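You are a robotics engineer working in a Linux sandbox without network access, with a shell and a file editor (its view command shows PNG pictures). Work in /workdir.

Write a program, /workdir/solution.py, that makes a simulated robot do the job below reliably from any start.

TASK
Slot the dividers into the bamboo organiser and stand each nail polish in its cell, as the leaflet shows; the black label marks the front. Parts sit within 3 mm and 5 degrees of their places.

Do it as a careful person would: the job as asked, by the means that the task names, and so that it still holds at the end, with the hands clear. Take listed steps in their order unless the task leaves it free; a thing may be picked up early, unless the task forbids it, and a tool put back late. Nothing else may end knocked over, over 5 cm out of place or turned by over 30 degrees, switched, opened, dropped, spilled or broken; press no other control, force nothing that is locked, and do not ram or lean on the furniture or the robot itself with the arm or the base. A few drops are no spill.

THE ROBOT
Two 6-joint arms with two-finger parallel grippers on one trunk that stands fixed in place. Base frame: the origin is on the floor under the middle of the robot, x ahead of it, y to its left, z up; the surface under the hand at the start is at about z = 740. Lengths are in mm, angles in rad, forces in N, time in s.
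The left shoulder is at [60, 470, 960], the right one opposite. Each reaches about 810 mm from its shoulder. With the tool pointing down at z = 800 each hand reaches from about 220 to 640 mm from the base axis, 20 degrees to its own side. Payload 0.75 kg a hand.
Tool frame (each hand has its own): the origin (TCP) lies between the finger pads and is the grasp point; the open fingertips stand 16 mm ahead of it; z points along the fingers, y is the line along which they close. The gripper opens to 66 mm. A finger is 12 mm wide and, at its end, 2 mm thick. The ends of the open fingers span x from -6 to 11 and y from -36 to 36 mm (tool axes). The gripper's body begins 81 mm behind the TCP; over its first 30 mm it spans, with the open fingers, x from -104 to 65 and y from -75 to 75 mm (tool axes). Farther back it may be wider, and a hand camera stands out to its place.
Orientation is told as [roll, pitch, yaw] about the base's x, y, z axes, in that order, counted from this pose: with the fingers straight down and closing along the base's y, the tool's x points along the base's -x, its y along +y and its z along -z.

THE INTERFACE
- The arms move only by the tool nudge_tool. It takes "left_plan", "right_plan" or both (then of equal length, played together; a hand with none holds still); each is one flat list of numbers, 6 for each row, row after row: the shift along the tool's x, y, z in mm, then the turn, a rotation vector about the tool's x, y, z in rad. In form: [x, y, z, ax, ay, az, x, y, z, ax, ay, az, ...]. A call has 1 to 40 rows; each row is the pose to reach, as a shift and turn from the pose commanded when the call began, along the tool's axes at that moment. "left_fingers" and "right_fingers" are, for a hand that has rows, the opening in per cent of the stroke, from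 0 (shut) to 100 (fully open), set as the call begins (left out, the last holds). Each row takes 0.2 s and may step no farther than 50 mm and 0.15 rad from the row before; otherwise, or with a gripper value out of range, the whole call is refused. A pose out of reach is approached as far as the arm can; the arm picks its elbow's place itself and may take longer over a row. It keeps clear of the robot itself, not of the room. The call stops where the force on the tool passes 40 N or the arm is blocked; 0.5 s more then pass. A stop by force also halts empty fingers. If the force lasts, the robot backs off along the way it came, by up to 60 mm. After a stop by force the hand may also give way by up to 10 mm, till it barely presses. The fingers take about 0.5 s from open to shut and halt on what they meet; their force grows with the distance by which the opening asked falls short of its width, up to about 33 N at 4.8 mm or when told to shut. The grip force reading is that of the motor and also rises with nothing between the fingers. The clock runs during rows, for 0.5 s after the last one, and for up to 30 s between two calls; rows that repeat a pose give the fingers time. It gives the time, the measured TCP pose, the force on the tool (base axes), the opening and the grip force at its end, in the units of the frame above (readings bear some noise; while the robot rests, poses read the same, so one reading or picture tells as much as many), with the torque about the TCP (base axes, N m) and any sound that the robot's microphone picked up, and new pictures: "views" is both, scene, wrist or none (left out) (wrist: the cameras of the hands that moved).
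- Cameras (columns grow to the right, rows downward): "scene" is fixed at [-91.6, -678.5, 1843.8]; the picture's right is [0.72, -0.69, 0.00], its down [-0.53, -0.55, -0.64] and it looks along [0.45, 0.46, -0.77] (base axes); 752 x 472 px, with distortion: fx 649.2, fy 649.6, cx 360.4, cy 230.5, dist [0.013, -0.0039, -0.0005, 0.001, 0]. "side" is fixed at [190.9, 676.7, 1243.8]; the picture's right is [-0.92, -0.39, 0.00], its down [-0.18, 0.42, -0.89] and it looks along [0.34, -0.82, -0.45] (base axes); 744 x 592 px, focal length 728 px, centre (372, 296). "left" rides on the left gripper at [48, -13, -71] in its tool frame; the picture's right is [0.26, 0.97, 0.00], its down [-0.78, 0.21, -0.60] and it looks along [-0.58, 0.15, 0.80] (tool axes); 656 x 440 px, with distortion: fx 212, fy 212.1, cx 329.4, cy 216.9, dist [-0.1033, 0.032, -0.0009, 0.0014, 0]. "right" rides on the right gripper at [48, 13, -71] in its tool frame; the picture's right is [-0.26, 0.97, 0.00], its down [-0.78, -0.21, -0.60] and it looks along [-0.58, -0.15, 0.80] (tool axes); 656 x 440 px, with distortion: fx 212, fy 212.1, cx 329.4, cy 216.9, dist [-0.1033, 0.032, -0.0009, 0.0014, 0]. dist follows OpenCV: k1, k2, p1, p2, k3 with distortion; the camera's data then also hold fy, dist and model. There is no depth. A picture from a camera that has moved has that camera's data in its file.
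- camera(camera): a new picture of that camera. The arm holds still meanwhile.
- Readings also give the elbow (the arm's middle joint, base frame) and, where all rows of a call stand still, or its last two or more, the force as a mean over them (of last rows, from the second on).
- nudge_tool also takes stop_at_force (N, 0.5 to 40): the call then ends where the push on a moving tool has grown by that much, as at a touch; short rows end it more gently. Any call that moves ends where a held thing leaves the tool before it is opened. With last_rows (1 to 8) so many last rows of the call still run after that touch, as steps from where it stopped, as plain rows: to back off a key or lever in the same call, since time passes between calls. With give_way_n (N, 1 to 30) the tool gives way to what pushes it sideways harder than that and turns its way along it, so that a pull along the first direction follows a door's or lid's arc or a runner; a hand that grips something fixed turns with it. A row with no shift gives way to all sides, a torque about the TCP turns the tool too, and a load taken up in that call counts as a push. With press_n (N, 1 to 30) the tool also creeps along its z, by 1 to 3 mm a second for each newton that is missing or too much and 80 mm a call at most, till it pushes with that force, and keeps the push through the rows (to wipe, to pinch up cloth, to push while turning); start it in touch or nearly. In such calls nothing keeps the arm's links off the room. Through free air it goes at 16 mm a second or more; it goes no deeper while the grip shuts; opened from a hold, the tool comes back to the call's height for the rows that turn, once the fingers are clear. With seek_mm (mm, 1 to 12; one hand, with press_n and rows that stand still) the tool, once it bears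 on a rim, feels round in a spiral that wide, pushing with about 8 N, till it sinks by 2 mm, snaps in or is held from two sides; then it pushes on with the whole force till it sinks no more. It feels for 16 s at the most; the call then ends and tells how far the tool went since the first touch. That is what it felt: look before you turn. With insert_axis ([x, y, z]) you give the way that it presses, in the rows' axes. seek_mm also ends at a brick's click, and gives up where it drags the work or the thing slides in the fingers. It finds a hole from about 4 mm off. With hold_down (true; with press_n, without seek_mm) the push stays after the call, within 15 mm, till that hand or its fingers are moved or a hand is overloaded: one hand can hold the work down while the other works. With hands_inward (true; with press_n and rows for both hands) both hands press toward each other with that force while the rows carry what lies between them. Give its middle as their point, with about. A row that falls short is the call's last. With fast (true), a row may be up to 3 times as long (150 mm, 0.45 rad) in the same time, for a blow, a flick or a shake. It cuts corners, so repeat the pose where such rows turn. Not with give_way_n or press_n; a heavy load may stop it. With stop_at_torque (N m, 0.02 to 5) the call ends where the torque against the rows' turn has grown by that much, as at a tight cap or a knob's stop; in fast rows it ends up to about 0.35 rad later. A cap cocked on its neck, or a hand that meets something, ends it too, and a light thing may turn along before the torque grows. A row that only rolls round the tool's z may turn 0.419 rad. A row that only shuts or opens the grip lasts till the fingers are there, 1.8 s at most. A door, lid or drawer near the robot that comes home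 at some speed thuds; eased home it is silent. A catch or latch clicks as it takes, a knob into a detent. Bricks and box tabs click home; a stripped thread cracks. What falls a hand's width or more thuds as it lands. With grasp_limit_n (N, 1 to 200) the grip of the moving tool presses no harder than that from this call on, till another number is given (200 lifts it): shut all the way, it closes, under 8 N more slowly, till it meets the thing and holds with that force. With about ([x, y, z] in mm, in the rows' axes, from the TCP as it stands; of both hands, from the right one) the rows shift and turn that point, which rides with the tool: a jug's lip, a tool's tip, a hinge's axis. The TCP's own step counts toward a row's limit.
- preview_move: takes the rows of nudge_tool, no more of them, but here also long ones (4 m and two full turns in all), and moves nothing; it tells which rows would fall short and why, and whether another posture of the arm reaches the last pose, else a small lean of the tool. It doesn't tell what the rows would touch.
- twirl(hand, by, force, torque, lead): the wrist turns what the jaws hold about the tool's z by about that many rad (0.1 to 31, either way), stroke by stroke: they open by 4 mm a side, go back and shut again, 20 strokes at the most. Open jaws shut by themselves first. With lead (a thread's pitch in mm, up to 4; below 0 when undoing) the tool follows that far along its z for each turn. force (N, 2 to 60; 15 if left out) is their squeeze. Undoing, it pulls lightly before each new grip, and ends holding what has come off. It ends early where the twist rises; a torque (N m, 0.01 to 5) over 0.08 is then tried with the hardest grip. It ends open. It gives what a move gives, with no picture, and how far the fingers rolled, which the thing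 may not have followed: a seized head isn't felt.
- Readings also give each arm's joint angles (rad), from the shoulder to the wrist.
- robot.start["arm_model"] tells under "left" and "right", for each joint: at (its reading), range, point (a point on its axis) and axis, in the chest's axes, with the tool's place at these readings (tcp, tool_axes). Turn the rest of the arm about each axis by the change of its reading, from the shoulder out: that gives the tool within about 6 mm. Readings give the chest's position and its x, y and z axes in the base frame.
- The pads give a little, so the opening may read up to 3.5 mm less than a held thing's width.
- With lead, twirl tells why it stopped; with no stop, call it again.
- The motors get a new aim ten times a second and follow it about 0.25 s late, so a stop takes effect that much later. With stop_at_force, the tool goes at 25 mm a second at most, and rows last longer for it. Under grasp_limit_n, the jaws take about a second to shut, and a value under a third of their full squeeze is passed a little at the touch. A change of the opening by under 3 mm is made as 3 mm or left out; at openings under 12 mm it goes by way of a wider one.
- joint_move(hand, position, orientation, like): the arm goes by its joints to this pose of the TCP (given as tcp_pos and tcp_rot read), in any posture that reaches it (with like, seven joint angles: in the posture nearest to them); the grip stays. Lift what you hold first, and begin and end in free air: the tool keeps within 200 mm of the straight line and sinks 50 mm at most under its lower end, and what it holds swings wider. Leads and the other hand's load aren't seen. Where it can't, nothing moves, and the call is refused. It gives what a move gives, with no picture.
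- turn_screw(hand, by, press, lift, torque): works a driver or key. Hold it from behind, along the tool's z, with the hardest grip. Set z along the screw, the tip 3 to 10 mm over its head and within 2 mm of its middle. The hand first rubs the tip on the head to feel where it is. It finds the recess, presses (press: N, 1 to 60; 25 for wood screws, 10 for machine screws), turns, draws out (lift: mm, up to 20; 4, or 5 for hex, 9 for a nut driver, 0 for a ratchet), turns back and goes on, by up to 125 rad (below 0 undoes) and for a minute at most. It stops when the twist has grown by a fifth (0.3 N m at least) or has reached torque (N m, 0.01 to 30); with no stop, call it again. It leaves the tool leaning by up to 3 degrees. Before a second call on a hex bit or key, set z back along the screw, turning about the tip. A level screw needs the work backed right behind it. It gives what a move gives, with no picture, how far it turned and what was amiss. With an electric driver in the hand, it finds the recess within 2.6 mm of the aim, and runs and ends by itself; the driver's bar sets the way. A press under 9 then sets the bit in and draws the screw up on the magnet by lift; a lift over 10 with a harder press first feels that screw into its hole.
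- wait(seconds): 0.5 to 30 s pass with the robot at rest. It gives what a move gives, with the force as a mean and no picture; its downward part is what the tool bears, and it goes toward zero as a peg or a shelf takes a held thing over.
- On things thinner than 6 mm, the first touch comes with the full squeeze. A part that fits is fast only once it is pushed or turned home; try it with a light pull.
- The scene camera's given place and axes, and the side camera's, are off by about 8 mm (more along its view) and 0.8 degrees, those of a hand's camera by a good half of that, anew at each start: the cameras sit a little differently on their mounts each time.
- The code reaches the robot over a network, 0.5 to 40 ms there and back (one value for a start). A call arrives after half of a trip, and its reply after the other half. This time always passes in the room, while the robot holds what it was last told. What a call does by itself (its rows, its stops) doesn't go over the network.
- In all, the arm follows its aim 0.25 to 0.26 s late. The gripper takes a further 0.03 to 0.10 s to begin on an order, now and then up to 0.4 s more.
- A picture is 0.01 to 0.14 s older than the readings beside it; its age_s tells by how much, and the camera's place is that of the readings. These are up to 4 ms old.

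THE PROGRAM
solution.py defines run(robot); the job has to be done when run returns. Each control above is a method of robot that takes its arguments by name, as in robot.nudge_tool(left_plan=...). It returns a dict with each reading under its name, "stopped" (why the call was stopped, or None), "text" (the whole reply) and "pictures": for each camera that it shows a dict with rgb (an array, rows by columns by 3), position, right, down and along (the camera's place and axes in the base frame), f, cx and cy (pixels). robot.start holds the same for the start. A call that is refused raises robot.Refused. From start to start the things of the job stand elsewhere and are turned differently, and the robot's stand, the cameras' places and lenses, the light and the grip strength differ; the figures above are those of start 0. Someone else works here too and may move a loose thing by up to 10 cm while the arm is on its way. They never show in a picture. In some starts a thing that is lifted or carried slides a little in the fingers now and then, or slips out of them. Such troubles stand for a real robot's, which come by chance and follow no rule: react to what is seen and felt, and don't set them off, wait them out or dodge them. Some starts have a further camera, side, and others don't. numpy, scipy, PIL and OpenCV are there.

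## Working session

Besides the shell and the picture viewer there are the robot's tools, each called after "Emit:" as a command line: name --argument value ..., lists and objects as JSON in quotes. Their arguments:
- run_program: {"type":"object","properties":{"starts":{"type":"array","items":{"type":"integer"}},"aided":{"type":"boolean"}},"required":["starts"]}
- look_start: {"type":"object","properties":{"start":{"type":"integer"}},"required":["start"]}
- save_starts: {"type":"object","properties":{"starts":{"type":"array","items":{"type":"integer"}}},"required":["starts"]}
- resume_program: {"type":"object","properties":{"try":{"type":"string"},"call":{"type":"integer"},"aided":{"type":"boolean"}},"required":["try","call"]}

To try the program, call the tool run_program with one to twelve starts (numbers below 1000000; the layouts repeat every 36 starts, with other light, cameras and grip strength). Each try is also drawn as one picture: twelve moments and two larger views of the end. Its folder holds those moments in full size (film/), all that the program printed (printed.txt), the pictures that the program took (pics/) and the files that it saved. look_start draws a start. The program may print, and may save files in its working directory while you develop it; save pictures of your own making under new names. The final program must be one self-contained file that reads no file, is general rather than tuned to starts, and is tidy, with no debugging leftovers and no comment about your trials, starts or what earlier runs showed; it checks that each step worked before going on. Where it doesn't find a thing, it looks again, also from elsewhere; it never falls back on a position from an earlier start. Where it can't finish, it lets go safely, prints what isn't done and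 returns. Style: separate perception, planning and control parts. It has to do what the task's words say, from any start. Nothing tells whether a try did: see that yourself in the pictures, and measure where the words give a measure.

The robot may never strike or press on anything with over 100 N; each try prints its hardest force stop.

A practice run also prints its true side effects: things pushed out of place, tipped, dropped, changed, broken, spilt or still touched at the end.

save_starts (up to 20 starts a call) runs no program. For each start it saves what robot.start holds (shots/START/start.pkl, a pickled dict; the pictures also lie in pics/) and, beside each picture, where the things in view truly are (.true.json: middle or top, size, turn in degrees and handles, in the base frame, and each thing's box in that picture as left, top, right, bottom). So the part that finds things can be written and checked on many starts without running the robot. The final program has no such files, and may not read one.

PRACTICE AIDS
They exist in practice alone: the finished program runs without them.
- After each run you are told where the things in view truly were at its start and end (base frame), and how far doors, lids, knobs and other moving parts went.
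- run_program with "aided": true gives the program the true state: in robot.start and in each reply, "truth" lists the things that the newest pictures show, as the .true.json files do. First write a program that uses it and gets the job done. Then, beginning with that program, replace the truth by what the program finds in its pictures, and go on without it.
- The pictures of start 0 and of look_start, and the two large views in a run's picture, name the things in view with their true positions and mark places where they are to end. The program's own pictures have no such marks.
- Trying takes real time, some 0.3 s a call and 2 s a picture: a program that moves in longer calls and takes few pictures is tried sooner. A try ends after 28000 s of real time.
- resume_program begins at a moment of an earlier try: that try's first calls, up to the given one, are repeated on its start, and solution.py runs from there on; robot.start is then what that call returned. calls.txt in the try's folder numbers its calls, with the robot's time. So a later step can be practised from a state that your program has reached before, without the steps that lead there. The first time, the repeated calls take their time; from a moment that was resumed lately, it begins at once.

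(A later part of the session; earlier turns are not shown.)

```bash
cd /workdir && cat src/50_scene.py src/60_planning.py
```

```text
# --------------------------------------------------------------------------------------------------
# Perception, part 3: what stands where. Things are frames in the estimate that have a shape.
# --------------------------------------------------------------------------------------------------

SIDES = ("left", "right")
JOINT_OFFSETS = np.diag(np.array([0.025, 0.015, 0.015, 0.045, 0.025, 0.05]) ** 2)
WOBBLE = spread(0.7, 0.15)
DIVIDER_KINDS = {f"divider {i + 1}": kind for i, kind in enumerate(RACK_KINDS)}
RACK_PLACES = {name: pose((0, (i - 3) * RACK_PITCH, TRAY_FLOOR + DIVIDER_HEIGHT)) for i, name in enumerate(DIVIDER_KINDS)}


def title(name):
    return f"the {name} bottle" if name in CELLS else f"a {DIVIDER_KINDS[name]} divider" if name in DIVIDER_KINDS else f"the {name}"


def level_spread(shift, degrees):
    return spread((shift, shift, 0.2), (0.05, 0.05, degrees))


def pivot_spread(fingers, shift, degrees):
    """The covariance of a held thing that slides between the pads and pivots about them."""
    effect = adjoint(fingers @ pose((3, 0, 8)))
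    return effect @ spread((shift, 0.1, shift), (0.3, degrees, 0.3)) @ effect.T


def told_tool(reply, side):
    rotation = Rotation.from_euler("xyz", reply[f"{side}_tcp_rot"]).as_matrix()
    return pose(reply[f"{side}_tcp_pos"], rotation @ DOWNWARD)


def told_camera(picture):
    axes = np.array([picture["right"], picture["down"], picture["along"]]).T
    return pose(picture["position"], Rotation.from_matrix(axes).as_matrix())


class Scene(Estimate):
    def __init__(self, start):
        super().__init__()
        self.chains, self.angles, self.opening, self.shapes, self.lost = {}, {}, {}, {}, set()
        self.put("table", None, pose((0, 0, TABLE)), spread((0, 0, 2), 0.05))
        chest = pose(start["chest position"], np.array(start["chest axes"]).T)
        for side in SIDES:
            self.chains[side] = Chain(start["arm_model"][side], chest)
            self.put_arm(f"{side} arm", self.chains[side], JOINT_OFFSETS)
            self.put(f"{side} tool", f"{side} arm", np.eye(4), WOBBLE)
            self.put(f"{side} fingers", f"{side} tool", np.eye(4), spread(0.2, 0.15))
            mount = inverse(told_tool(start, side)) @ told_camera(start["pictures"][side])
            self.put(f"{side} camera", f"{side} tool", mount, spread((3.5, 3.5, 6.5), 0.4))
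        self.fixed_cameras = [name for name in start["pictures"] if name not in SIDES]
        for name in self.fixed_cameras:
            self.put(f"{name} camera", None, told_camera(start["pictures"][name]), spread((8, 8, 14), 0.8))
        self.read(start)

    def read(self, reply):
        """Takes over the joints' and the grippers' readings."""
        for side in SIDES:
            angles = self.chains[side].refine(np.array(reply[f"{side}_joint angles"])[Chain.JOINTS], reply[f"{side}_tcp_pos"])
            travel = np.abs(angles - self.angles.get(side, angles)).max()
            if travel > 0.002:
                self.fade(f"{side} tool", 0.85 * np.exp(-travel / 0.3), WOBBLE)
            self.angles[side], self.opening[side] = angles, reply[f"{side}_gripper_width"]
            self.frames[f"{side} arm"].read(angles)

    def view(self, picture, camera):
        """A picture made ready for fitting; empty fingers in it tell how the camera sits on its hand."""
        view = View(picture, f"{camera} camera")
        if camera in SIDES:
            if not self.held(camera) and self.opening[camera] > 15:
                fit = Fit(view, finger_shape(self.opening[camera]), *self.predict(f"{camera} fingers", view.camera), [])
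                if fit.share > 0.75:
                    self.learn(f"{camera} fingers", view.camera, fit)
            view.mask_fingers(self.pose(f"{camera} tool", view.camera), self.opening[camera])
        return view

    def parent(self, name):
        return self.frames[name].parent

    def held(self, side):
        return next((name for name in self.shapes if self.parent(name) == f"{side} fingers"), None)

    def lose(self, name):
        """Gives up a thing's pose, but for where it was last."""
        self.place(name, "table", self.pose(name), spread(10, 3))
        self.lost.add(name)

    def place(self, name, parent, where, covariance):
        """Puts a thing at a pose in the base frame, to move with the parent from now on."""
        self.put(name, parent, inverse(self.pose(parent)) @ where, covariance)

    def members(self, name):
        """The things whose edges are fitted together under this name."""
        carried = [other for other in DIVIDER_KINDS if other in self.shapes and self.parent(other) == name]
        return carried + [name] * (name in self.shapes)

    def shape(self, name):
        members = self.members(name)
        if members == [name]:
            return self.shapes[name]
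        return joined([(self.shapes[member], self.pose(member, name)) for member in members])

    def fit(self, view, name):
        members = self.members(name)
        others = [(shape, self.pose(other, view.camera)) for other, shape in self.shapes.items()
                  if other not in members and other not in self.lost]
        others += [(hand_shape(self.opening[side]), self.pose(f"{side} tool", view.camera))
                   for side in SIDES if view.camera != f"{side} camera"]
        guess, covariance = self.predict(name, view.camera)
        return Fit(view, self.shape(name), guess, 1.5 * covariance, others)

    def track(self, view, name):
        """Refines a thing's pose: True if it is seen there, False if it is not, None if it is out of view."""
        fit = self.fit(view, name)
        if fit.in_view < 15:
            return None
        if fit.share < 0.55:
            return False
        self.learn(name, view.camera, fit)
        return True

    def _try_poses(self, view, name, poses, covariance, least):
        """Puts a thing at the best of some proposed poses, if that fits well; else leaves all as it was."""
        before = dict(self.frames), self.covariance.copy()
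        best = None
        for where in poses:
            self.place(name, "table", where, covariance)
            fit = self.fit(view, name)
            if fit.share > 0.6 and fit.count >= least and (best is None or fit.count * fit.share > best[0]):
                best = fit.count * fit.share, where, fit
        if best is None:
            self.frames, self.covariance = before
            return False
        self.place(name, "table", best[1], covariance + spread((60, 60, 0), (0, 0, 0 if name in CELLS else 20)))
        self.learn(name, view.camera, best[2])
        self.lost.discard(name)
        return True

    def find(self, view, name):
        """Searches the whole picture for a thing that stands on the table or on a tray."""
        camera = self.pose(view.camera)
        new = not self.knows(name)
        if new:
            self._introduce(name)
        if name in CELLS:
            found = self._try_poses(view, name, propose_bottles(view, camera, [name])[name],
                                    spread((10, 10, 2), (0.3, 0.3, 0)), 15)
        else:
            height = TABLE + (DIVIDER_HEIGHT + TRAY_FLOOR / 2) * (name in DIVIDER_KINDS)
            poses = propose_wood(view, camera, self.shape(name), height)
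            if not new:
                poses = [nearest_half_turn(where, self.pose(name)) for where in poses]
            covariance = spread((14, 14, 2.5), (0.3, 0.3, 5)) if name in DIVIDER_KINDS else level_spread(14, 5)
            found = self._try_poses(view, name, poses, covariance, 30 if name in DIVIDER_KINDS else 80)
        if new and not found:
            for member in self.members(name):
                del self.shapes[member]
        return found

    def _introduce(self, name):
        self.put(name, "table", np.eye(4), np.zeros((6, 6)))
        if name == "rack":
            for divider, kind in DIVIDER_KINDS.items():
                self.put(divider, "rack", RACK_PLACES[divider], spread((0.7, 0.4, 0.2), (0.5, 0.1, 0.2)))
                self.shapes[divider] = DIVIDERS[kind]
        else:
            self.shapes[name] = BottleShape(name) if name in CELLS else ORGANISER

    def knows(self, name):
        return name in self.frames and bool(self.members(name))

    def label_side(self, view):
        """1 if the label is seen on the organiser's front wall, -1 if on its back wall, else 0."""
        place, darkness = self.pose("organiser", view.camera), {}
        for side in (1, -1):
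            x = -side * (ORGANISER_HALF[0] - WALL / 2)
            pixels = view.project(apply(place, [[(x, y, RIM) for y in (-19, -16, 16, 19)],
                                                [(x, y, RIM) for y in (-55, -45, 45, 55)]]))
            if view.is_free(pixels).all():
                middle, beside = np.median(view.sample(pixels)[..., 0], axis=1)
                darkness[side] = 1 - middle / beside
        side = max(darkness, key=darkness.get, default=0)
        return side if side and darkness[side] > 0.25 else 0


def nearest_half_turn(where, reference):
    """The pose, or the same turned by half a turn about its z, whichever is nearer to the reference."""
    return where if where[:3, 0] @ reference[:3, 0] >= 0 else where @ flat_pose(0, 0, 0, np.pi)
# --------------------------------------------------------------------------------------------------
# Planning: grips, and where the organiser has to stand for the left hand to reach all its slots and
# the right hand all its cells.
# --------------------------------------------------------------------------------------------------

HALF_TURN = flat_pose(0, 0, 0, np.pi)
TILTS = np.radians([10, 15, 20, 25, 30, 34, 38, 42])
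EASY_STRETCH, FULL_STRETCH = 578.0, 599.0
DIVIDER_LIFT, BOTTLE_CARRY = 62.0, TABLE + FLOOR + BOTTLE_HEIGHT + 20
STAND_FRONT, STAND_TOP = 188.0, 845.0
HAND_CORNERS = np.array([(x, side * y, z) for x, y, z in ((67, 28, -71), (40, 75, -81), (-40, 75, -81), (-115, 25, -95))
                         for side in (-1, 1)], float)
MOST_EFFORT = 48.0
WALL_OPENING, DIVIDER_OPENING, BOTTLE_OPENING, BOTTLE_RELEASE = 38.0, 20.0, 44.0, 32.0


def edge_grip(along, tilt):
    """The tool's pose for holding a top edge that runs along x, the fingers centred on a point of it."""
    return tool_pose((along + 8 * np.sin(tilt), 0, -4), 0, tilt)


def divider_grip(kind, tilt):
    """Dividers are held midway between two notches, so that the fingers end up inside cells."""
    return edge_grip(0 if kind == "long" else -PITCH / 2, tilt)


def bottle_grip(tilt):
    """The tool's pose, in the bottle's frame, with the pads on the middle of its cap."""
    return tool_pose((0, 0, 60), 0, tilt) @ pose((-3.5, 0, -8))


def wall_grips(side):
    """The tool's poses, in the organiser's frame, for holding either side wall; the least tilted first."""
    return [facing @ pose((0, (1 if side == "left" else -1) * (ORGANISER_HALF[1] - 6), RIM)) @ edge_grip(x, tilt)
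            for tilt in TILTS for x in (-0.5 * PITCH, 0.5 * PITCH, -1.5 * PITCH) for facing in (np.eye(4), HALF_TURN)]


def stretches(chain, tools):
    return np.linalg.norm(tools[..., :3, :3] @ chain.wrist + tools[..., :3, 3] - chain.shoulder, axis=-1)


def strain(chain, tools, lift):
    """How far the arm stretches with the tool at these poses or lifted from them; infinite on the robot's stand."""
    lifted = tools + pose(Z * lift) - np.eye(4)
    corners = (tools[..., None, :3, :3] @ HAND_CORNERS[:, :, None])[..., 0] + tools[..., None, :3, 3]
    on_stand = ((corners[..., 0] < STAND_FRONT) & (corners[..., 2] < STAND_TOP)).any(-1)
    return np.where(on_stand, np.inf, np.maximum(stretches(chain, tools), stretches(chain, lifted)))


def effort(stretch, tilt):
    """A cost that prefers an upright tool and a bent arm."""
    return np.where(stretch > FULL_STRETCH, np.inf, np.degrees(tilt) + 1.2 * np.maximum(stretch - EASY_STRETCH, 0))


def divider_strain(chain, places, kind, tilt):
    """The strain of holding a divider at these poses by the nearer of its two possible grips."""
    return np.min([strain(chain, places @ half @ divider_grip(kind, tilt), DIVIDER_LIFT)
                   for half in (np.eye(4), HALF_TURN)], axis=0)


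def bottle_strain(chain, feet, tilt):
    distance = np.linalg.norm(feet[..., :2] - chain.shoulder[:2], axis=-1) - np.linalg.norm(chain.wrist) * np.sin(tilt)
    return np.hypot(distance, BOTTLE_CARRY + 66 + np.linalg.norm(chain.wrist) * np.cos(tilt) - chain.shoulder[2])


def best_tilt(strain_at):
    costs = [effort(strain_at(tilt), tilt) for tilt in TILTS]
    return TILTS[int(np.argmin(costs))] if np.isfinite(min(costs)) else None


def easier_way(chain, place, grip):
    """A divider's pose or the same turned end for end, whichever is the easier to reach with this grip."""
    return min((place, place @ HALF_TURN), key=lambda option: strain(chain, option @ grip, DIVIDER_LIFT))


def plan_divider(chain, kind, source, slot):
    """A grip that serves both where the divider stands and in its slot, or None."""
    tilt = best_tilt(lambda t: max(divider_strain(chain, place, kind, t) for place in (source, slot)))
    return None if tilt is None else divider_grip(kind, tilt)


def entry_pose(kind, inset, near, far):
    """A divider in its slot's frame: drawn back by inset from the near wall, its ends this high over the rim."""
    half = DIVIDER_HALF[kind]
    return pose((inset - half, 0, near), turn(Y, (near - far) / (2 * half))) @ pose((half, 0, DIVIDER_HEIGHT))


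def crowding(tool, opening, points):
    """How deep the nearest of some points lies in the hand, with room for a bottle's cap round it."""
    local, boxes = apply(inverse(tool), points)[:, None], hand_shape(opening).boxes
    distance = np.linalg.norm(np.maximum(np.maximum(boxes[:, 0] - local, local - boxes[:, 1]), 0), axis=-1)
    return max(0.0, CAP_RADIUS + 4 - distance.min(initial=np.inf))


def bottle_hold(chain, foot, grip, opening, caps):
    """The tool's pose and its cost for a bottle at this foot, turned about its axis to suit the arm and miss the caps."""
    facing = heading(chain, foot) - np.arctan2(grip[1, 2], grip[0, 2])
    tools = {aside: flat_pose(*foot, facing + np.radians(aside)) @ grip for aside in range(-60, 61, 10)}
    costs = {aside: effort(strain(chain, tool, BOTTLE_CARRY - foot[2]), 0) + 0.1 * abs(aside) + 5 * crowding(tool, opening, caps)
             for aside, tool in tools.items()}
    best = min(costs, key=lambda aside: (costs[aside], abs(aside)))
    return tools[best], costs[best]


def plan_bottle(chain, source, cell, caps):
    """The tool's pose for taking a bottle with a grip that serves in its cell too."""
    options = []
    for tilt in TILTS[2:]:
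        tool, cost = bottle_hold(chain, source, bottle_grip(tilt), BOTTLE_OPENING, caps)
        options.append((np.degrees(tilt) + cost + bottle_hold(chain, cell, bottle_grip(tilt), BOTTLE_RELEASE, caps)[1], -tilt, tool))
    return min(options, key=lambda option: option[:2])[2]


def heading(chain, point):
    return np.arctan2(*(point[:2] - chain.shoulder[:2])[::-1])


def rectangle(place, half):
    return apply(place, [(x * half[0], y * half[1], 0) for x, y in ((1, 1), (-1, 1), (-1, -1), (1, -1))])[:, :2]


def clearance(places, obstacles):
    """The gap between the organiser at each of these poses and the nearest of some convex outlines or the stand."""
    local = np.c_[rectangle(np.eye(4), ORGANISER_HALF), np.zeros(4), np.ones(4)]
    corners = (places[..., None, :2, :] @ local[:, :, None])[..., 0]
    gaps = [corners[..., 0].min(-1) - STAND_FRONT + 22]
    for outline in obstacles:
        normals = np.broadcast_to(unit((np.roll(outline, 1, 0) - outline)[:, ::-1] * (1, -1)), places.shape[:-2] + outline.shape)
        axes = np.concatenate([places[..., :2, :2], np.swapaxes(normals, -1, -2)], -1)
        own, other = corners @ axes, outline @ axes
        gaps.append(np.maximum(own.min(-2) - other.max(-2), other.min(-2) - own.max(-2)).max(-1))
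    return np.min(gaps, axis=0)


def wall_costs(chain, side, places):
    """The effort of each wall grip (first axis) with the organiser at each pose."""
    costs = []
    for grip in wall_grips(side):
        tools = places @ grip
        outward = np.where(tools[..., 0, 0] < 0, 0, np.inf)
        costs.append(effort(strain(chain, tools, 30), np.arccos(-grip[2, 2])) + outward)
    return np.array(costs)


def plan_slide(start, goal, obstacles):
    """Poses from start to goal for sliding the organiser past the obstacles, or None."""
    margin = min(12.0, clearance(start, obstacles) - 2, clearance(goal, obstacles) - 2)
    best = None
    for end, pull in itertools.product((start, goal), np.arange(-30, 320, 15.0)):
        via = shifted(end, -X * pull)
        path = [start]
        for first, last in ((start, via), (via, goal)):
            count = int(np.linalg.norm(gap(first, last) * Chain.LEVER) / 15)
            path += [blend(first, last, (i + 1) / count) for i in range(count)]
        path = np.array(path + [goal])
        if clearance(path, obstacles).min() >= margin and (best is None or len(path) < len(best)):
            best = path
    return best


def plan_wall_grips(chains, path):
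    """A grip for each hand that serves for as much of the path as can be, and how many poses that is."""
    costs = {side: np.maximum.accumulate(wall_costs(chains[side], side, path), axis=1) for side in SIDES}
    count = min(np.isfinite(costs[side]).sum(1).max() for side in SIDES)
    return {side: wall_grips(side)[costs[side][:, count - 1].argmin()] for side in SIDES}, count


def stage_efforts(chains, places, stage):
    """The least effort of putting in each part of a stage (first axis) with the organiser at each pose."""
    if stage == "bottles":
        strains = [[bottle_strain(chains["right"], (places @ cell)[..., :3, 3], tilt) for tilt in TILTS] for cell in CELLS.values()]
    else:
        strains = [[divider_strain(chains["left"], places @ slot, kind, tilt) for tilt in TILTS] for kind, slot in SLOTS if kind == stage]
    return np.array([np.min([effort(s, tilt) for s, tilt in zip(by_tilt, TILTS)], axis=0) for by_tilt in strains])


def plan_workplace(chains, start, obstacles, stages):
    """The path to a pose of the organiser that suits the first stage and as many after it as can be, or None."""
    places = np.array([nearest_half_turn(flat_pose(x, y, start[2, 3], yaw), start) for x in np.arange(304, 500, 8.0)
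                       for y in np.arange(-200, 121, 8.0) for yaw in np.radians(np.arange(-70, 31, 5))])
    places = places[clearance(places, obstacles) > 15]
    travel = np.linalg.norm(places[:, :2, 3] - start[:2, 3], axis=1) / 50 + 10 * np.arccos(np.minimum(places[:, :3, 0] @ start[:3, 0], 1))
    by_stage = [stage_efforts(chains, places, stage) for stage in stages]
    for count in range(len(stages), 0, -1):
        efforts = np.concatenate(by_stage[:count])
        costs = np.where(efforts.max(0) < MOST_EFFORT - 6, (efforts.max(0) + efforts.mean(0)) / 2 + travel, np.inf)
        best = np.inf, None
        for index in np.argsort(costs)[:150]:
            if costs[index] >= best[0]:
                break
            path = plan_slide(start, places[index], obstacles)
            if path is not None and all(np.isfinite(wall_costs(chains[side], side, path).min(0)).all() for side in SIDES):
                cost = costs[index] + 6 * (plan_wall_grips(chains, path)[1] < len(path))
                best = min(best, (cost, path), key=lambda option: option[0])
        if best[1] is not None:
            return best[1]
    return None


def watching_pose(side, point, distance=300.0):
    """The tool's pose for the free hand's camera to look across at a point from its own side of the table."""
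    yaw = np.radians(110) * (1 if side == "right" else -1)
    return tool_pose(point + turn(Z, yaw) @ (85 - distance, 0, 0.57 * distance), yaw, np.radians(55))
```

```bash
cd /workdir && cat src/70_control.py dev/hooks.py build.py
```

```text
# --------------------------------------------------------------------------------------------------
# Control, part 1: moving the soft arms. A joint rests short of its aim by a lag that depends on the
# way it last moved; the lags are learnt on the go and put into the rows.
# --------------------------------------------------------------------------------------------------

class Trouble(Exception):
    """A step that did not work."""


class Arm:
    SAG = np.array([0, 8, 3, 0, 0, 0]) / 1000
    FRICTION = np.array([2, 16, 6, 2, 3, 2.5]) / 1000
    LEAST_STEP = 0.0012

    def __init__(self, side, scene):
        self.side, self.scene, self.chain = side, scene, scene.chains[side]
        self.lag = {1: self.SAG - self.FRICTION, -1: self.SAG + self.FRICTION}
        self.way = np.zeros(6)
        self.in_step = False
        self.aim = self.angles - self.SAG

    @property
    def angles(self):
        return self.scene.angles[self.side]

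    @property
    def tool(self):
        return self.scene.pose(f"{self.side} tool")

    def solve(self, goal, near=None):
        """The joint readings at which the tool truly is at the goal, or None."""
        offsets = self.scene.frames[f"{self.side} arm"].offsets
        end = goal @ inverse(self.scene.frames[f"{self.side} tool"].local)
        angles = self.chain.solve(end, (self.angles if near is None else near) + offsets)
        return None if angles is None else angles - offsets

    def course(self, goals):
        """Joint readings for a series of tool poses; those out of reach on the way are bridged."""
        known, course = [-1], [self.angles]
        for index, goal in enumerate(goals):
            angles = self.solve(goal, course[-1])
            if angles is not None:
                known.append(index)
                course.append(angles)
        if known[-1] != len(goals) - 1:
            raise Trouble(f"the {self.side} hand cannot reach {np.round(goals[-1][:3, 3])}")
        return np.array([np.interp(range(len(goals)), known, joint) for joint in np.transpose(course)]).T

    @property
    def slack_aim(self):
        return self.angles - (self.lag[1] + self.lag[-1]) / 2

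    def eased(self, goal, point):
        """The goal, leant slightly about a point so that the stiff joints need not move the wrist in or out."""
        now, then = (apply(place, self.chain.wrist) - self.chain.shoulder for place in (self.tool, goal))
        lean = (np.hypot(*now[:2]) - np.hypot(*then[:2])) / (then + self.chain.shoulder - point)[2]
        return turn_about(point, unit(np.cross(Z, then)), np.clip(lean, -0.018, 0.018)) @ goal

    def swung(self, goal, anchor, point, shift):
        """The goal, turned by the wrist alone about an anchor so that a point moves sideways, to the anchor's left."""
        axis = unit(apply(goal, self.chain.wrist) - anchor)
        return turn_about(anchor, axis, shift / np.linalg.norm(np.cross(axis, point - anchor))) @ goal

    def aims(self, course):
        """The aims that make the joints follow a course. A joint with no way to go only stops pressing."""
        held, self.way, aims = self.angles.copy(), np.zeros(6), []
        self.began = held.copy()
        resting = np.clip(held - self.aim, self.lag[1], self.lag[-1])
        for angles in course:
            moves = np.abs(angles - held) > self.LEAST_STEP
            self.way = np.where(moves, np.sign(angles - held), self.way)
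            held = np.where(moves | ((angles - held) * self.way > 0), angles, held)
            aims.append(held - np.where(self.way > 0, self.lag[1], np.where(self.way < 0, self.lag[-1], resting)))
        return aims

    def rows(self, aims):
        """The rows of one call, which count from the pose aimed at so far."""
        start = inverse(self.chain.forward(self.aim)[0])
        self.aim = aims[-1]
        return [float(value) for aim in aims for value in pose_twist(start @ self.chain.forward(aim)[0])]

    def step_size(self, first, second):
        """How many rows a change of aim needs at the least."""
        step = gap(self.chain.forward(first)[0], self.chain.forward(second)[0])
        return max(np.linalg.norm(step[:3]) / 45, np.linalg.norm(step[3:]) / 0.13, np.abs(second - first).max() / 0.2)

    def learn_lags(self):
        lags = self.angles - self.aim
        stuck = (self.angles - self.began) * self.way < 0.002
        for joint in np.flatnonzero(self.way):
            way = int(self.way[joint])
            surprise = lags[joint] - self.lag[way][joint]
            if not stuck[joint]:
                self.lag[way][joint] += 0.7 * surprise
                self.lag[-way][joint] += 0.2 * surprise
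            elif surprise * way < 0:
                self.lag[way][joint] += surprise
        middle = (self.lag[1] + self.lag[-1]) / 2
        friction = np.clip(middle - self.lag[1], 0.0005, 2.5 * self.FRICTION)
        self.lag = {1: middle - friction, -1: middle + friction}


class Body:
    """Both arms, their grippers and the cameras. A move that is stopped, or loses its load, raises Trouble."""

    def __init__(self, robot, scene):
        self.robot, self.scene = robot, scene
        self.arms = {side: Arm(side, scene) for side in SIDES}
        self.reply = robot.start

    def tool(self, side):
        return self.arms[side].tool

    def _call(self, control, sides, **arguments):
        before = dict(self.scene.opening)
        self.reply = control(**arguments)
        self.scene.read(self.reply)
        stopped = self.reply["stopped"] or ("a pose was out of reach" if "out of reach" in self.reply["text"] else None)
        for side in sides if stopped else ():
            self.arms[side].aim, self.arms[side].in_step = self.arms[side].slack_aim, False
        for side in SIDES:
            name = self.scene.held(side)
            if name and self.scene.opening[side] < before[side] / 3:
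                self.scene.lose(name)
                raise Trouble(f"{title(name)} slipped out of the fingers")
        if stopped:
            raise Trouble(stopped)

    def get_in_step(self, side):
        """Goes by the joints to where the hand is, which tells exactly what the arm aims at."""
        arm = self.arms[side]
        arm.aim, arm.in_step = arm.slack_aim, True
        place = arm.chain.forward(arm.aim)[0]
        try:
            self._call(self.robot.joint_move, [side], hand=side, position=place[:3, 3].tolist(),
                       orientation=Rotation.from_matrix(place[:3, :3] @ DOWNWARD).as_euler("xyz").tolist(),
                       like=np.insert(arm.aim, 2, 0).tolist())
        except self.robot.Refused:
            arm.in_step = False

    def play(self, aims, openings=None, **options):
        """Plays aims for one or both arms, in as many rows and calls as they need."""
        rows = {side: [] for side in aims}
        last = {side: self.arms[side].aim for side in aims}
        for row in zip(*aims.values()):
            count = int(max(self.arms[side].step_size(last[side], aim) for side, aim in zip(aims, row))) + 1
            for side, aim in zip(aims, row):
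                rows[side] += [last[side] + (aim - last[side]) * (i + 1) / count for i in range(count)]
                last[side] = aim
        options.update({f"{side}_fingers": 100 * opening / FULL_OPENING for side, opening in (openings or {}).items()})
        for first in range(0, len(next(iter(rows.values()))), 40):
            plans = {f"{side}_plan": self.arms[side].rows(rows[side][first:first + 40]) for side in aims}
            self._call(self.robot.nudge_tool, aims, **plans, **options)

    def follow(self, goals, free=True, openings=None, rest=1):
        """Takes the tools through series of poses, one a row. Lags are learnt where nothing is touched."""
        courses = {side: self.arms[side].course(poses) for side, poses in goals.items()}
        aims = {side: self.arms[side].aims(course) for side, course in courses.items()}
        self.play({side: rows + rows[-1:] * rest for side, rows in aims.items()}, openings)
        for side in goals if free else ():
            self.arms[side].learn_lags()

    def move(self, goals, step=30.0, **options):
        """Moves the tools in straight lines, through a list of poses or to one, at up to step mm a row."""
        corners = {side: [self.tool(side)] + (goal if isinstance(goal, list) else [goal]) for side, goal in goals.items()}
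        poses = {side: [] for side in goals}
        for side, points in corners.items():
            for start, end in zip(points, points[1:]):
                count = int(1.5 * np.linalg.norm(gap(start, end) * Chain.LEVER) / step) + 2
                poses[side] += [blend(start, end, (1 - np.cos(np.pi * (i + 1) / count)) / 2) for i in range(count)]
        longest = max(map(len, poses.values()))
        self.follow({side: rows + rows[-1:] * (longest - len(rows)) for side, rows in poses.items()}, **options)

    def descend(self, goals, heights, tip=(0, 0, 0), step=10.0):
        """Brings a point of the tool down to these heights over its goal in turn, each step mending the last."""
        for height in heights:
            stops = {side: shifted(goal, Z * height) for side, goal in goals.items()}
            self.move({side: self.arms[side].eased(stop, apply(stop, tip)) for side, stop in stops.items()}, step=step)

    def fingers(self, openings, **options):
        """Opens or shuts grippers with the arms at rest."""
        aims = {side: self.arms[side].aims([self.arms[side].angles] * 4) for side in openings}
        self.play(aims, openings, **options)

    def look(self, cameras):
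        pictures = [self.robot.camera(camera=camera)["pictures"][camera] for camera in cameras]
        return [self.scene.view(picture, camera) for picture, camera in zip(pictures, cameras)]
# ---- development hooks (not part of the final program)
import pickle as _pk, os as _os, copy as _copy, time as _time, traceback as _tb
np.set_printoptions(precision=2,suppress=True,linewidth=200)
import json as _json, builtins as _b
_OPT=_json.load(open('/workdir/dev/opts.json')); _out=open('dbg.txt','w')
def print(*a,**k): _b.print(*a,file=_out,flush=True,**k)
_S=dict(n=0,log=[],looks=[],fits=[],truth=None,moves=[])
class _Robot:
    def __init__(s,r): s.r=r; s.start=r.start; s.Refused=r.Refused
    def __getattr__(s,k):
        f=getattr(s.r,k)
        def g(**kw):
            o=f(**kw); _S['n']+=1
            _S['log'].append((k,kw,{a:b for a,b in o.items() if a!='pictures'}))
            if o.get('truth'): _S['truth']=o['truth']
            if 'out of reach' in o['text'] or 'thud' in o['text'] or 'sound' in o['text'] or 'heard' in o['text']: print('[%d] !!'%_S['n'],k,o['stopped'],[l for l in o['text'].split('\n') if not l.startswith(('left_','right_','chest','time'))and 'joints allow' not in l])
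            return o
        return g
def _versus(names):
    sc=_S.get('scene'); T=_S['truth']; org=[t for t in T or [] if 'organiser' in t['name']]
    if not org or not sc.knows('organiser'): return ''
    O=flat_pose(*org[0]['centre'][:2],740,np.radians(org[0]['yaw']+90)); out=''
    for n in dict.fromkeys(names):
        if n in('organiser','rack') or not sc.knows(n) or sc.parent(n)=='table': continue
        e=apply(sc.pose(n,'organiser'),Z*(39 if n in CELLS else -20)); w=apply(O,e)
        t=min([t for t in T if ('bottle' in t['name'])==(n in CELLS)],key=lambda t:np.linalg.norm(t['centre']-w))
        out+='| %s true-est %s tilt %s'%(n[:3]+n[-1],(t['centre']-w).round(1),t['tilt'])
    return out
def _flush():
    if _S['fits']:
        v=_S['fits'][0][0]; im=cv2.resize(v.rgb[:,:,::-1].astype(np.uint8),None,fx=1.5,fy=1.5,interpolation=cv2.INTER_CUBIC); txt=''
        for _,name,f in _S['fits']:
            txt+=' %s %.2f/%d s%.1f'%(name[:3]+name[-1],f.share,f.in_view,getattr(f,'surprise',-1))
            for p,g in zip(getattr(f,'pixels',[]),getattr(f,'good',[])): cv2.circle(im,tuple(int(round(16*c)) for c in (p+.5)*1.5-.5),14,(255,0,0) if g else (0,0,255),-1,cv2.LINE_AA,4)
        cv2.putText(im,'%d'%v.n+txt[:110],(5,im.shape[0]-8),0,0.55,(0,255,255),1,cv2.LINE_AA); cv2.imwrite('d%03d.jpg'%v.n,im,[1,88])
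        print('   [%d] %s:%s'%(v.n,v.camera[:5],txt[:150]),_versus([n for _,n,f in _S['fits']]))
    _S['fits']=[]
_fit=Scene.fit
def _fit2(self,view,name):
    f=_fit(self,view,name)
    if _S['fits'] and _S['fits'][0][0] is not view: _flush()
    _S['fits'].append((view,name,f)); return f
Scene.fit=_fit2
_look=Body.look
def _look2(self,cameras):
    _flush(); vs=_look(self,cameras); _S['scene']=self.scene
    sc=_copy.copy(self.scene); sc.frames={k:_copy.copy(f) for k,f in sc.frames.items()}; sc.covariance=sc.covariance.copy()
    for k in ('angles','opening','shapes'): setattr(sc,k,dict(getattr(sc,k)))
    for i,v in enumerate(vs):
        v.n=_S['n']-len(vs)+1+i
        _S['looks'].append((v.n,cameras[i],{k:(dict(vars(f),chain=None),type(f).__name__) for k,f in sc.frames.items()},sc.covariance.astype(np.float32),sc.angles,sc.opening,list(sc.shapes)))
    return vs
Body.look=_look2
_follow=Body.follow
def _follow2(self,goals,free=True,**kw):
    _flush(); n0=_S['n']; want={s:self.arms[s].solve(g[-1]) if len(g)<6 else self.arms[s].course(g)[-1] for s,g in goals.items()}; q0={s:self.arms[s].angles for s in goals}
    r=_follow(self,goals,free,**kw)
    for s,g in goals.items():
        a=self.arms[s]; _S['moves'].append((_S['n'],s,free,q0[s],want[s],a.angles,a.aim,a.way,gap(g[-1],a.tool)))
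    return r
Body.follow=_follow2
_mis=Job.misfit
def _mis2(self,name,slot):
    import sys as _s
    _flush(); m=_mis(self,name,slot); print('      %-11s along %.1f side %s up %s F %s'%(_s._getframe(1).f_code.co_name,m[0,0],m[1].round(1),m[2].round(1),self.body.reply['left_ft_force'])); return m
Job.misfit=_mis2
_off=Job.offset
def _off2(self,c):
    import sys as _s
    _flush(); m=_off(self,c); print('      %-11s %s %s'%(_s._getframe(1).f_code.co_name,c,m.round(1))); return m
Job.offset=_off2
def _ti(self,*a): Exception.__init__(self,*a); _flush(); print('[%d] TROUBLE'%_S['n'],*a)
Trouble.__init__=_ti
def _wrap(name):
    f=getattr(Job,name)
    def g(self,*a,**k):
        _flush(); print('[%d] t=%.0f %s'%(_S['n'],self.body.reply['time'],name),*[x for x in a if isinstance(x,(str,list))])
        _S[name]=_S.get(name,0)+1
        if _S[name]>_OPT.get(name,99): raise SystemError('dev stop')
        try: return f(self,*a,**k)
        finally: _flush()
    setattr(Job,name,g)
for _n in ('survey','slide','take_divider','put_divider','take_bottle','put_bottle','recover','search','find_divider'):
    if hasattr(Job,_n): _wrap(_n)
_run=run
def run(robot):
    t=_time.time(); c=_time.process_time()
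    try: _run(_Robot(robot))
    except Exception: print(_tb.format_exc())
    _flush(); print('calls',_S['n'],'looks',len(_S['looks']),'real %.0f cpu %.0f'%(_time.time()-t,_time.process_time()-c))
    _b.print(''.join(l[:110].rstrip()+'\n' for l in open('dbg.txt').readlines() if 'TROUBLE' in l or 'Error' in l or l.startswith(('calls','Not done')))[-900:])
    _pk.dump(dict(start={k:v for k,v in robot.start.items() if k!='pictures'},log=_S['log'],looks=_S['looks'],moves=_S['moves']),open('log.pkl','wb'))
import glob,sys
# python build.py [dev-file ...] : concatenates src/*.py (+ dev files) into solution.py ; 'lib' writes tmp/lib.py only
parts=[open(f).read().strip('\n') for f in sorted(glob.glob('/workdir/src/*.py'))]
text=parts[0]+'\n'+'\n\n\n'.join(parts[1:])+'\n' if parts[0].startswith('"""') else '\n\n\n'.join(parts)+'\n'
open('/workdir/tmp/lib.py','w').write(text)
if sys.argv[1:]!=['lib']:
    open('/workdir/solution.py','w').write(text+''.join('\n\n'+open(f).read() for f in sys.argv[1:]))
```

```bash
cd /workdir && cat src/80_job.py
```

```text
# --------------------------------------------------------------------------------------------------
# Control, part 2: the job, step by step. A step starts from what the scene holds, checks its result
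# and raises Trouble if that is amiss; the hands are then made safe and the step is tried again.
# --------------------------------------------------------------------------------------------------

SAFE_HEIGHT = TABLE + 130
TRIES = 8
LOOKOUTS = ((400, 190, 1040, 0.0), (440, 260, 1000, -0.4), (330, 160, 1080, 0.2))


def lookout_pose(side, x, y, z, yaw):
    sign = 1 if side == "left" else -1
    return tool_pose((x, sign * y, z), sign * yaw, np.radians(30))


def distance(first, second):
    return np.linalg.norm(gap(first, second) * Chain.LEVER)


class Job:
    def __init__(self, robot):
        self.scene = Scene(robot.start)
        self.body = Body(robot, self.scene)
        self.tray, self.chosen = None, {}

    # Looking

    def observe(self, cameras, names):
        """Takes a picture with each camera and refines the named things; gives those that were seen."""
        views = self.body.look(cameras)
        return {name for view in views for name in names if self.scene.track(view, name)}

    def expect(self, cameras, name):
        """Makes sure where a thing stands: where it was, else elsewhere in these pictures, else from the lookouts."""
        views = self.body.look(cameras)
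        seen = [name not in self.scene.lost and self.scene.track(view, name) for view in views]
        if True not in seen and False in seen and not any(self.scene.find(view, name) for view in views):
            self.search([name])

    def search(self, names):
        """Looks from one lookout after another until the named things are found."""
        missing = list(names)
        for lookout in LOOKOUTS:
            free = [side for side in SIDES if not self.scene.held(side)]
            self.travel({side: lookout_pose(side, *lookout) for side in free}, {side: FULL_OPENING for side in free})
            for side, view in zip(SIDES, self.body.look(SIDES)):
                for name in names:
                    if name not in missing:
                        self.scene.track(view, name)
                    elif lookout != LOOKOUTS[0] or (name in CELLS) == (side == "right") or name == "organiser":
                        if self.scene.find(view, name):
                            missing.remove(name)
            if not missing:
                return
        raise Trouble("not found: " + ", ".join(map(title, missing)))

    def survey(self):
        self.search(["organiser", "rack", *CELLS])
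        feet = np.array([self.scene.pose(colour)[:2, 3] for colour in CELLS])
        self.tray = rectangle(pose((*(feet.max(0) + feet.min(0)) / 2, 0)), np.ptp(feet, axis=0) / 2 + 41)

    def watch(self, side, shift, degrees):
        """Looks from both hands at the organiser and at what this hand holds, which may have slid in it."""
        scene, name = self.scene, self.scene.held(side)
        scene.loosen(name, pivot_spread(scene.pose(f"{side} fingers", name), shift, degrees))
        scene.loosen("organiser", level_spread(1.0, 0.3))
        views = self.body.look(SIDES[::-1] if side == "left" else SIDES)
        if not any([scene.track(view, "organiser") for view in views]):
            if not any(scene.find(view, "organiser") for view in views):
                self.search(["organiser"])
            raise Trouble("the organiser has been moved")
        if not any([scene.track(view, name) for view in views]):
            scene.loosen(name, pivot_spread(scene.pose(f"{side} fingers", name), 6, 10))
            if not any([scene.track(view, name) for view in views]):
                raise Trouble(f"{title(name)} is not seen in the fingers")

    # Moving

    def within_reach(self, side, goal):
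        """The pose, leant away from the shoulder by as little as brings it within reach."""
        chain = self.scene.chains[side]
        axis = turn(Z, heading(chain, goal[:3, 3])) @ -Y
        leant = (pose(goal[:3, 3], turn(axis, angle) @ goal[:3, :3]) for angle in np.radians(np.arange(0, 40)))
        return next((place for place in leant if chain.stretch(place) < FULL_STRETCH), goal)

    def raised(self, side, place, rise):
        return self.within_reach(side, shifted(place, Z * rise))

    def travel(self, goals, openings=None, height=SAFE_HEIGHT):
        """Takes hands to poses by way of a safe height."""
        routes = {}
        for side, goal in goals.items():
            start = self.body.tool(side)
            far = np.linalg.norm(gap(start, goal)[[0, 1, 3, 4, 5]] * (1, 1, 100, 100, 100)) > 15
            routes[side] = [self.raised(side, place, height - place[2, 3])
                            for place in (start, goal) if far and place[2, 3] < height - 3] + [goal]
        self.body.move(routes, openings=openings)

    def reach_for(self, name, plan, opening, aside=None):
        """Brings open fingers down round a thing, following it if it is moved. The plan gives the tools' poses."""
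        for _ in range(TRIES):
            before, goals = self.scene.pose(name), plan()
            self.travel({**(aside or {}), **{side: self.raised(side, goal, 65) for side, goal in goals.items()}},
                        {**{side: FULL_OPENING for side in aside or {}}, **{side: opening for side in goals}})
            grips = {side: inverse(before) @ goal for side, goal in goals.items()}
            for heights in ((28,), (10, 0)):
                self.expect(list(goals), name)
                after = self.scene.pose(name) if name not in CELLS else pose(self.scene.pose(name)[:3, 3], before[:3, :3])
                if distance(before, after) > 15 or any(distance(self.body.tool(side), goals[side]) > 150 for side in goals):
                    break
                self.body.descend({side: after @ grip for side, grip in grips.items()}, heights)
            else:
                return
        raise Trouble(f"{title(name)} does not stay where it is seen")

    def recover(self):
        """Lets go of whatever is not carried, and lifts both hands clear."""
        body, scene = self.body, self.scene
        low = [side for side in SIDES if body.tool(side)[2, 3] < SAFE_HEIGHT - 15]
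        shut = [side for side in low if not scene.held(side) and scene.opening[side] < 19]
        if shut:
            body.fingers({side: scene.opening[side] + 14 for side in shut})
        if low:
            body.move({side: self.raised(side, body.tool(side), SAFE_HEIGHT - body.tool(side)[2, 3]) for side in low},
                      step=15, free=False)
        for side in SIDES:
            if not body.arms[side].in_step:
                body.get_in_step(side)

    # Sliding the organiser

    def slide(self, goal, tolerance):
        """Takes the organiser by its side walls and slides it over the table."""
        body, scene = self.body, self.scene

        def route():
            path = plan_slide(scene.pose("organiser"), goal, [rectangle(scene.pose("rack"), RACK_HALF), self.tray])
            if path is None:
                raise Trouble("there is no free way for the organiser")
            grips, count = plan_wall_grips(scene.chains, path)
            return path[:count], {side: scene.pose("organiser") @ grip for side, grip in grips.items()}

        for _ in range(4):
            if distance(scene.pose("organiser"), goal) < tolerance:
                return
            self.reach_for("organiser", lambda: route()[1], WALL_OPENING)
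            path = route()[0]
            body.fingers({side: 0 for side in SIDES})
            if not all(7 < scene.opening[side] < 15 for side in SIDES):
                raise Trouble("the organiser's walls are not in the fingers")
            grips = {side: scene.pose(f"{side} tool", "organiser") for side in SIDES}
            places = [blend(a, b, part) for a, b in zip([scene.pose("organiser"), *path[1:]], path[1:]) for part in (0.5, 1)]
            try:
                body.follow({side: [place @ grips[side] for place in places] for side in SIDES}, free=False, rest=2)
            finally:
                moved = blend(*[body.tool(side) @ inverse(grips[side]) for side in SIDES], 0.5)
                scene.place("organiser", "table", flat_pose(*moved[:2, 3], path[0][2, 3], yaw_of(moved)), level_spread(5, 2))
            body.fingers({side: WALL_OPENING for side in SIDES})
            body.move({side: self.raised(side, body.tool(side), 70) for side in SIDES})
            self.expect(SIDES, "organiser")
        raise Trouble("the organiser does not slide to where it is wanted")

    def prepare(self, stages):
        """Slides the organiser to where the first of these stages can be done, unless it stands well."""
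        start = self.scene.pose("organiser")
        if stage_efforts(self.scene.chains, start, stages[0]).max() > MOST_EFFORT:
            path = plan_workplace(self.scene.chains, start, [rectangle(self.scene.pose("rack"), RACK_HALF), self.tray], stages)
            if path is None:
                raise Trouble("there is no place for the organiser within reach")
            self.slide(path[-1], 10.0)

    # Dividers

    def misfit(self, name, slot):
        """A divider's two bottom corners in its slot's frame: how far along it, sideways and over the rim they are."""
        ends = np.outer((-1, 1), X * DIVIDER_HALF[DIVIDER_KINDS[name]])
        place = nearest_half_turn(self.scene.pose(name, "organiser"), slot)
        return (apply(inverse(slot) @ place, ends - Z * DIVIDER_HEIGHT) - ends).T

    def take_divider(self, name, slot):
        body, scene, chain = self.body, self.scene, self.scene.chains["left"]
        support = scene.parent(name) if scene.parent(name) != "table" else name

        def plan():
            grip = plan_divider(chain, DIVIDER_KINDS[name], scene.pose(name), scene.pose("organiser") @ slot)
            if grip is None:
                raise Trouble(f"{title(name)} is out of reach")
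            return {"left": easier_way(chain, scene.pose(name), grip) @ grip}

        watcher = watching_pose("right", (scene.pose("organiser") @ slot)[:3, 3] + Z * 20)
        self.reach_for(support, plan, DIVIDER_OPENING, {"right": watcher})
        body.fingers({"left": 0})
        if not 1.5 < scene.opening["left"] < 7:
            scene.lose(name)
            raise Trouble(f"{title(name)} is not in the fingers")
        fingers = scene.pose("left fingers")
        local = inverse(fingers) @ nearest_half_turn(scene.pose(name), fingers @ pose(rotation=DOWNWARD))
        local = pose(local[:3, 3] * (1, 0, 1), turn(Y, np.arctan2(-local[2, 0], local[0, 0])))
        scene.put(name, "left fingers", local, spread((1.5, 0.3, 1.2), (0.7, 0.7, 0.3)))
        body.move({"left": shifted(body.tool("left"), Z * DIVIDER_LIFT)}, step=15)

    def feel_in(self, name, start, end, way, offset=0.0):
        """Lowers one end of the held divider while swinging it from side to side, so that it finds its groove."""
        arm, corner = self.body.arms["left"], X * way * DIVIDER_HALF[DIVIDER_KINDS[name]] - Z * DIVIDER_HEIGHT
        held, goals = self.scene.pose(name, "left tool"), []
        for part in np.arange(1, 19) / 18:
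            tool = blend(start, end, part)
            point, anchor = apply(tool @ held, [corner, corner * (-1, 1, 1)])
            goals.append(arm.swung(tool, anchor, point, way * offset + 3.0 * np.sin(3 * np.pi * part)))
        self.body.follow({"left": goals}, free=False)

    def put_divider(self, name, slot):
        """Sets the near end into its groove and draws it against the wall, then lowers the far end into its own."""
        body, scene, kind = self.body, self.scene, DIVIDER_KINDS[name]
        organiser = scene.pose("organiser")
        slot = inverse(organiser) @ easier_way(scene.chains["left"], organiser @ slot, scene.pose("left tool", name))

        def tool_at(inset, near, far):
            return scene.pose("organiser") @ slot @ entry_pose(kind, inset, near, far) @ scene.pose("left tool", name)

        def eased(tool):
            return body.arms["left"].eased(tool, apply(tool @ scene.pose(name, "left tool"), (-DIVIDER_HALF[kind], 0, -DIVIDER_HEIGHT)))

        self.travel({"left": tool_at(1, 26, 44), "right": watching_pose("right", (organiser @ slot)[:3, 3] + Z * 20)},
                    height=TABLE + RIM + 60)
        body.move({"left": tool_at(1, 16, 34)}, step=8)
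        self.watch("left", 2.5, 3)
        along, aside, above = self.misfit(name, slot)
        if max(abs(along[0] - 1), *np.abs(aside), abs(above[0] - 16), abs(above[1] - 34)) > 8:
            raise Trouble(f"{title(name)} is not over its slot")
        for height in (10, 4):
            body.move({"left": eased(tool_at(1, height, height + 18))}, step=6)
        self.feel_in(name, eased(tool_at(1, 4, 22)), eased(tool_at(1, -10, 8)), -1)
        self.watch("left", 0.7, 3)
        if self.misfit(name, slot)[2, 0] > -2.5:
            raise Trouble(f"{title(name)} does not find its first groove")
        body.move({"left": tool_at(-2.5, -9, 4)}, step=5, free=False)
        self.feel_in(name, tool_at(-2.5, -9, 4), tool_at(-2.5, -9, -10), 1, -self.misfit(name, slot)[1, 1])
        self.watch("left", 0.7, 3)
        if self.misfit(name, slot)[2].max() > -2.5:
            raise Trouble(f"{title(name)} does not find its second groove")
        body.move({"left": tool_at(0, -41, -41)}, step=6, free=False)
        scene.place(name, "organiser", scene.pose(name), spread((0.6, 0.4, 3), (0.3, 1.5, 0.2)))
        scene.loosen("organiser", level_spread(1.5, 0.5))
        body.fingers({"left": DIVIDER_OPENING})
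        body.move({"left": self.raised("left", body.tool("left"), 80)}, step=20)

    def is_seated(self, name, slot):
        if name not in self.observe(SIDES[::-1], ["organiser", name]):
            self.scene.lose(name)
            raise Trouble(f"{title(name)} is not seen in its slot")
        along, aside, above = self.misfit(name, slot)
        seated = max(*np.abs(along), *np.abs(aside), *(above + DIVIDER_HEIGHT)) < 2.8
        if seated:
            self.scene.put(name, "organiser", slot, spread((0.3, 0.2, 0.1), 0.1))
        return seated

    def find_divider(self, name, slot):
        """Looks for a divider that has left the fingers: in the rack, in its slot, or standing elsewhere."""
        scene = self.scene
        for parent, place, covariance in (("rack", RACK_PLACES[name], spread((12, 0.7, 1), (1, 1, 0.5))),
                                          ("organiser", slot, spread((2, 1.5, 10), (1, 4, 0.7)))):
            where = scene.pose(parent) @ place
            self.travel({"left": self.raised("left", tool_pose(where[:3, 3], heading(scene.chains["left"], where[:3, 3]), 0.4), 110)},
                        {"left": FULL_OPENING})
            view, = self.body.look(["left"])
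            scene.put(name, parent, place, covariance)
            if scene.track(view, name):
                scene.lost.discard(name)
                return
            scene.lose(name)
        raise Trouble(f"{title(name)} is lost")

    def fit_divider(self, index):
        scene, (kind, slot) = self.scene, SLOTS[index]
        if index not in self.chosen:
            self.chosen[index] = next(name for name in DIVIDER_KINDS if DIVIDER_KINDS[name] == kind and name not in self.chosen.values())
        name = self.chosen[index]
        if name in scene.lost:
            self.find_divider(name, slot)
        if scene.parent(name) == "organiser" and self.is_seated(name, slot):
            return
        if scene.held("left") != name:
            self.prepare(["long", "short", "bottles"][kind == "short":])
            self.take_divider(name, slot)
        self.put_divider(name, slot)
        if not self.is_seated(name, slot):
            raise Trouble(f"{title(name)} does not go all the way down")

    # Bottles

    def caps(self, but):
        return np.reshape([apply(self.scene.pose(colour), Z * height) for colour in CELLS for height in (BOTTLE_HEIGHT - 8, 50)
                           if colour != but and colour not in self.scene.lost], (-1, 3))

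    def cell(self, colour):
        return (self.scene.pose("organiser") @ CELLS[colour])[:3, 3]

    def take_bottle(self, colour):
        body, scene = self.body, self.scene
        self.reach_for(colour, lambda: {"right": plan_bottle(scene.chains["right"], scene.pose(colour)[:3, 3], self.cell(colour), self.caps(colour))},
                       BOTTLE_OPENING, {"left": watching_pose("left", self.cell(colour) + Z * 50)})
        body.fingers({"right": 0})
        if not 12 < scene.opening["right"] < 21:
            scene.lose(colour)
            raise Trouble(f"{title(colour)} is not in the fingers")
        local = scene.pose(colour, "right fingers")
        local[1, 3] -= apply(local, Z * 60)[1]
        scene.put(colour, "right fingers", local, spread((2, 2, 1.5), (1.5, 1.5, 0)))

    def put_bottle(self, colour):
        body, scene = self.body, self.scene

        def tool_at(height):
            tool = bottle_hold(scene.chains["right"], self.cell(colour), scene.pose("right tool", colour), BOTTLE_RELEASE, self.caps(colour))[0]
            return shifted(tool, Z * height)

        self.travel({"right": tool_at(RIM + 16), "left": watching_pose("left", self.cell(colour) + Z * 50)},
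                    height=BOTTLE_CARRY + scene.pose("right tool", colour)[2, 3])
        body.move({"right": tool_at(RIM + 4)}, step=10)
        self.watch("right", 2.5, 3)
        if np.linalg.norm(scene.pose(colour)[:3, 3] - self.cell(colour) - Z * (RIM + 4)) > 10:
            raise Trouble(f"{title(colour)} is not over its cell")
        goal, foot = tool_at(0), scene.pose(colour, "right tool")[:3, 3]
        body.descend({"right": goal}, (RIM - 3, 22, 12, 5), foot)
        self.offset(colour)
        body.move({"right": body.arms["right"].eased(shifted(goal, -Z * 2), apply(goal, foot))}, step=5, free=False)
        self.offset(colour)
        standing = pose(scene.pose(colour, "organiser")[:3, 3] * (1, 1, 0) + Z * FLOOR)
        scene.put(colour, "organiser", standing, spread((2, 2, 0.3), (0.5, 0.5, 0)))
        body.fingers({"right": BOTTLE_RELEASE})
        body.move({"right": self.raised("right", body.tool("right"), 70)}, step=15)

    def offset(self, colour):
        return self.scene.pose(colour, "organiser")[:3, 3] - CELLS[colour][:3, 3]

    def stands(self, colour):
        if colour not in self.observe(SIDES, ["organiser", colour]):
            self.scene.lose(colour)
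            raise Trouble(f"{title(colour)} is not seen in its cell")
        return np.linalg.norm(self.offset(colour)) < 2.2

    def stand_bottle(self, colour):
        if colour in self.scene.lost:
            self.expect(["right"], colour)
        if self.scene.held("right") != colour:
            self.prepare(["bottles"])
            self.take_bottle(colour)
        self.put_bottle(colour)
        if not self.stands(colour):
            raise Trouble(f"{title(colour)} is not in the middle of its cell")

    # The whole job

    def attempt(self, step, *arguments):
        for count in range(TRIES):
            try:
                if count:
                    self.recover()
                return step(*arguments)
            except Trouble as trouble:
                reason = trouble
        raise reason

    def do(self):
        self.recover()
        self.attempt(self.survey)
        home = self.scene.pose("organiser")
        for index in range(len(SLOTS)):
            self.attempt(self.fit_divider, index)
        for colour in CELLS:
            self.attempt(self.stand_bottle, colour)
        self.attempt(self.slide, home, 10.0)
        self.travel({side: lookout_pose(side, *LOOKOUTS[0]) for side in SIDES})
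        self.observe(SIDES, ["organiser", *CELLS])
        for colour in CELLS:
            self.offset(colour)


def run(robot):
    job = Job(robot)
    try:
        job.do()
    except Trouble as trouble:
        print("Not done:", trouble)
```

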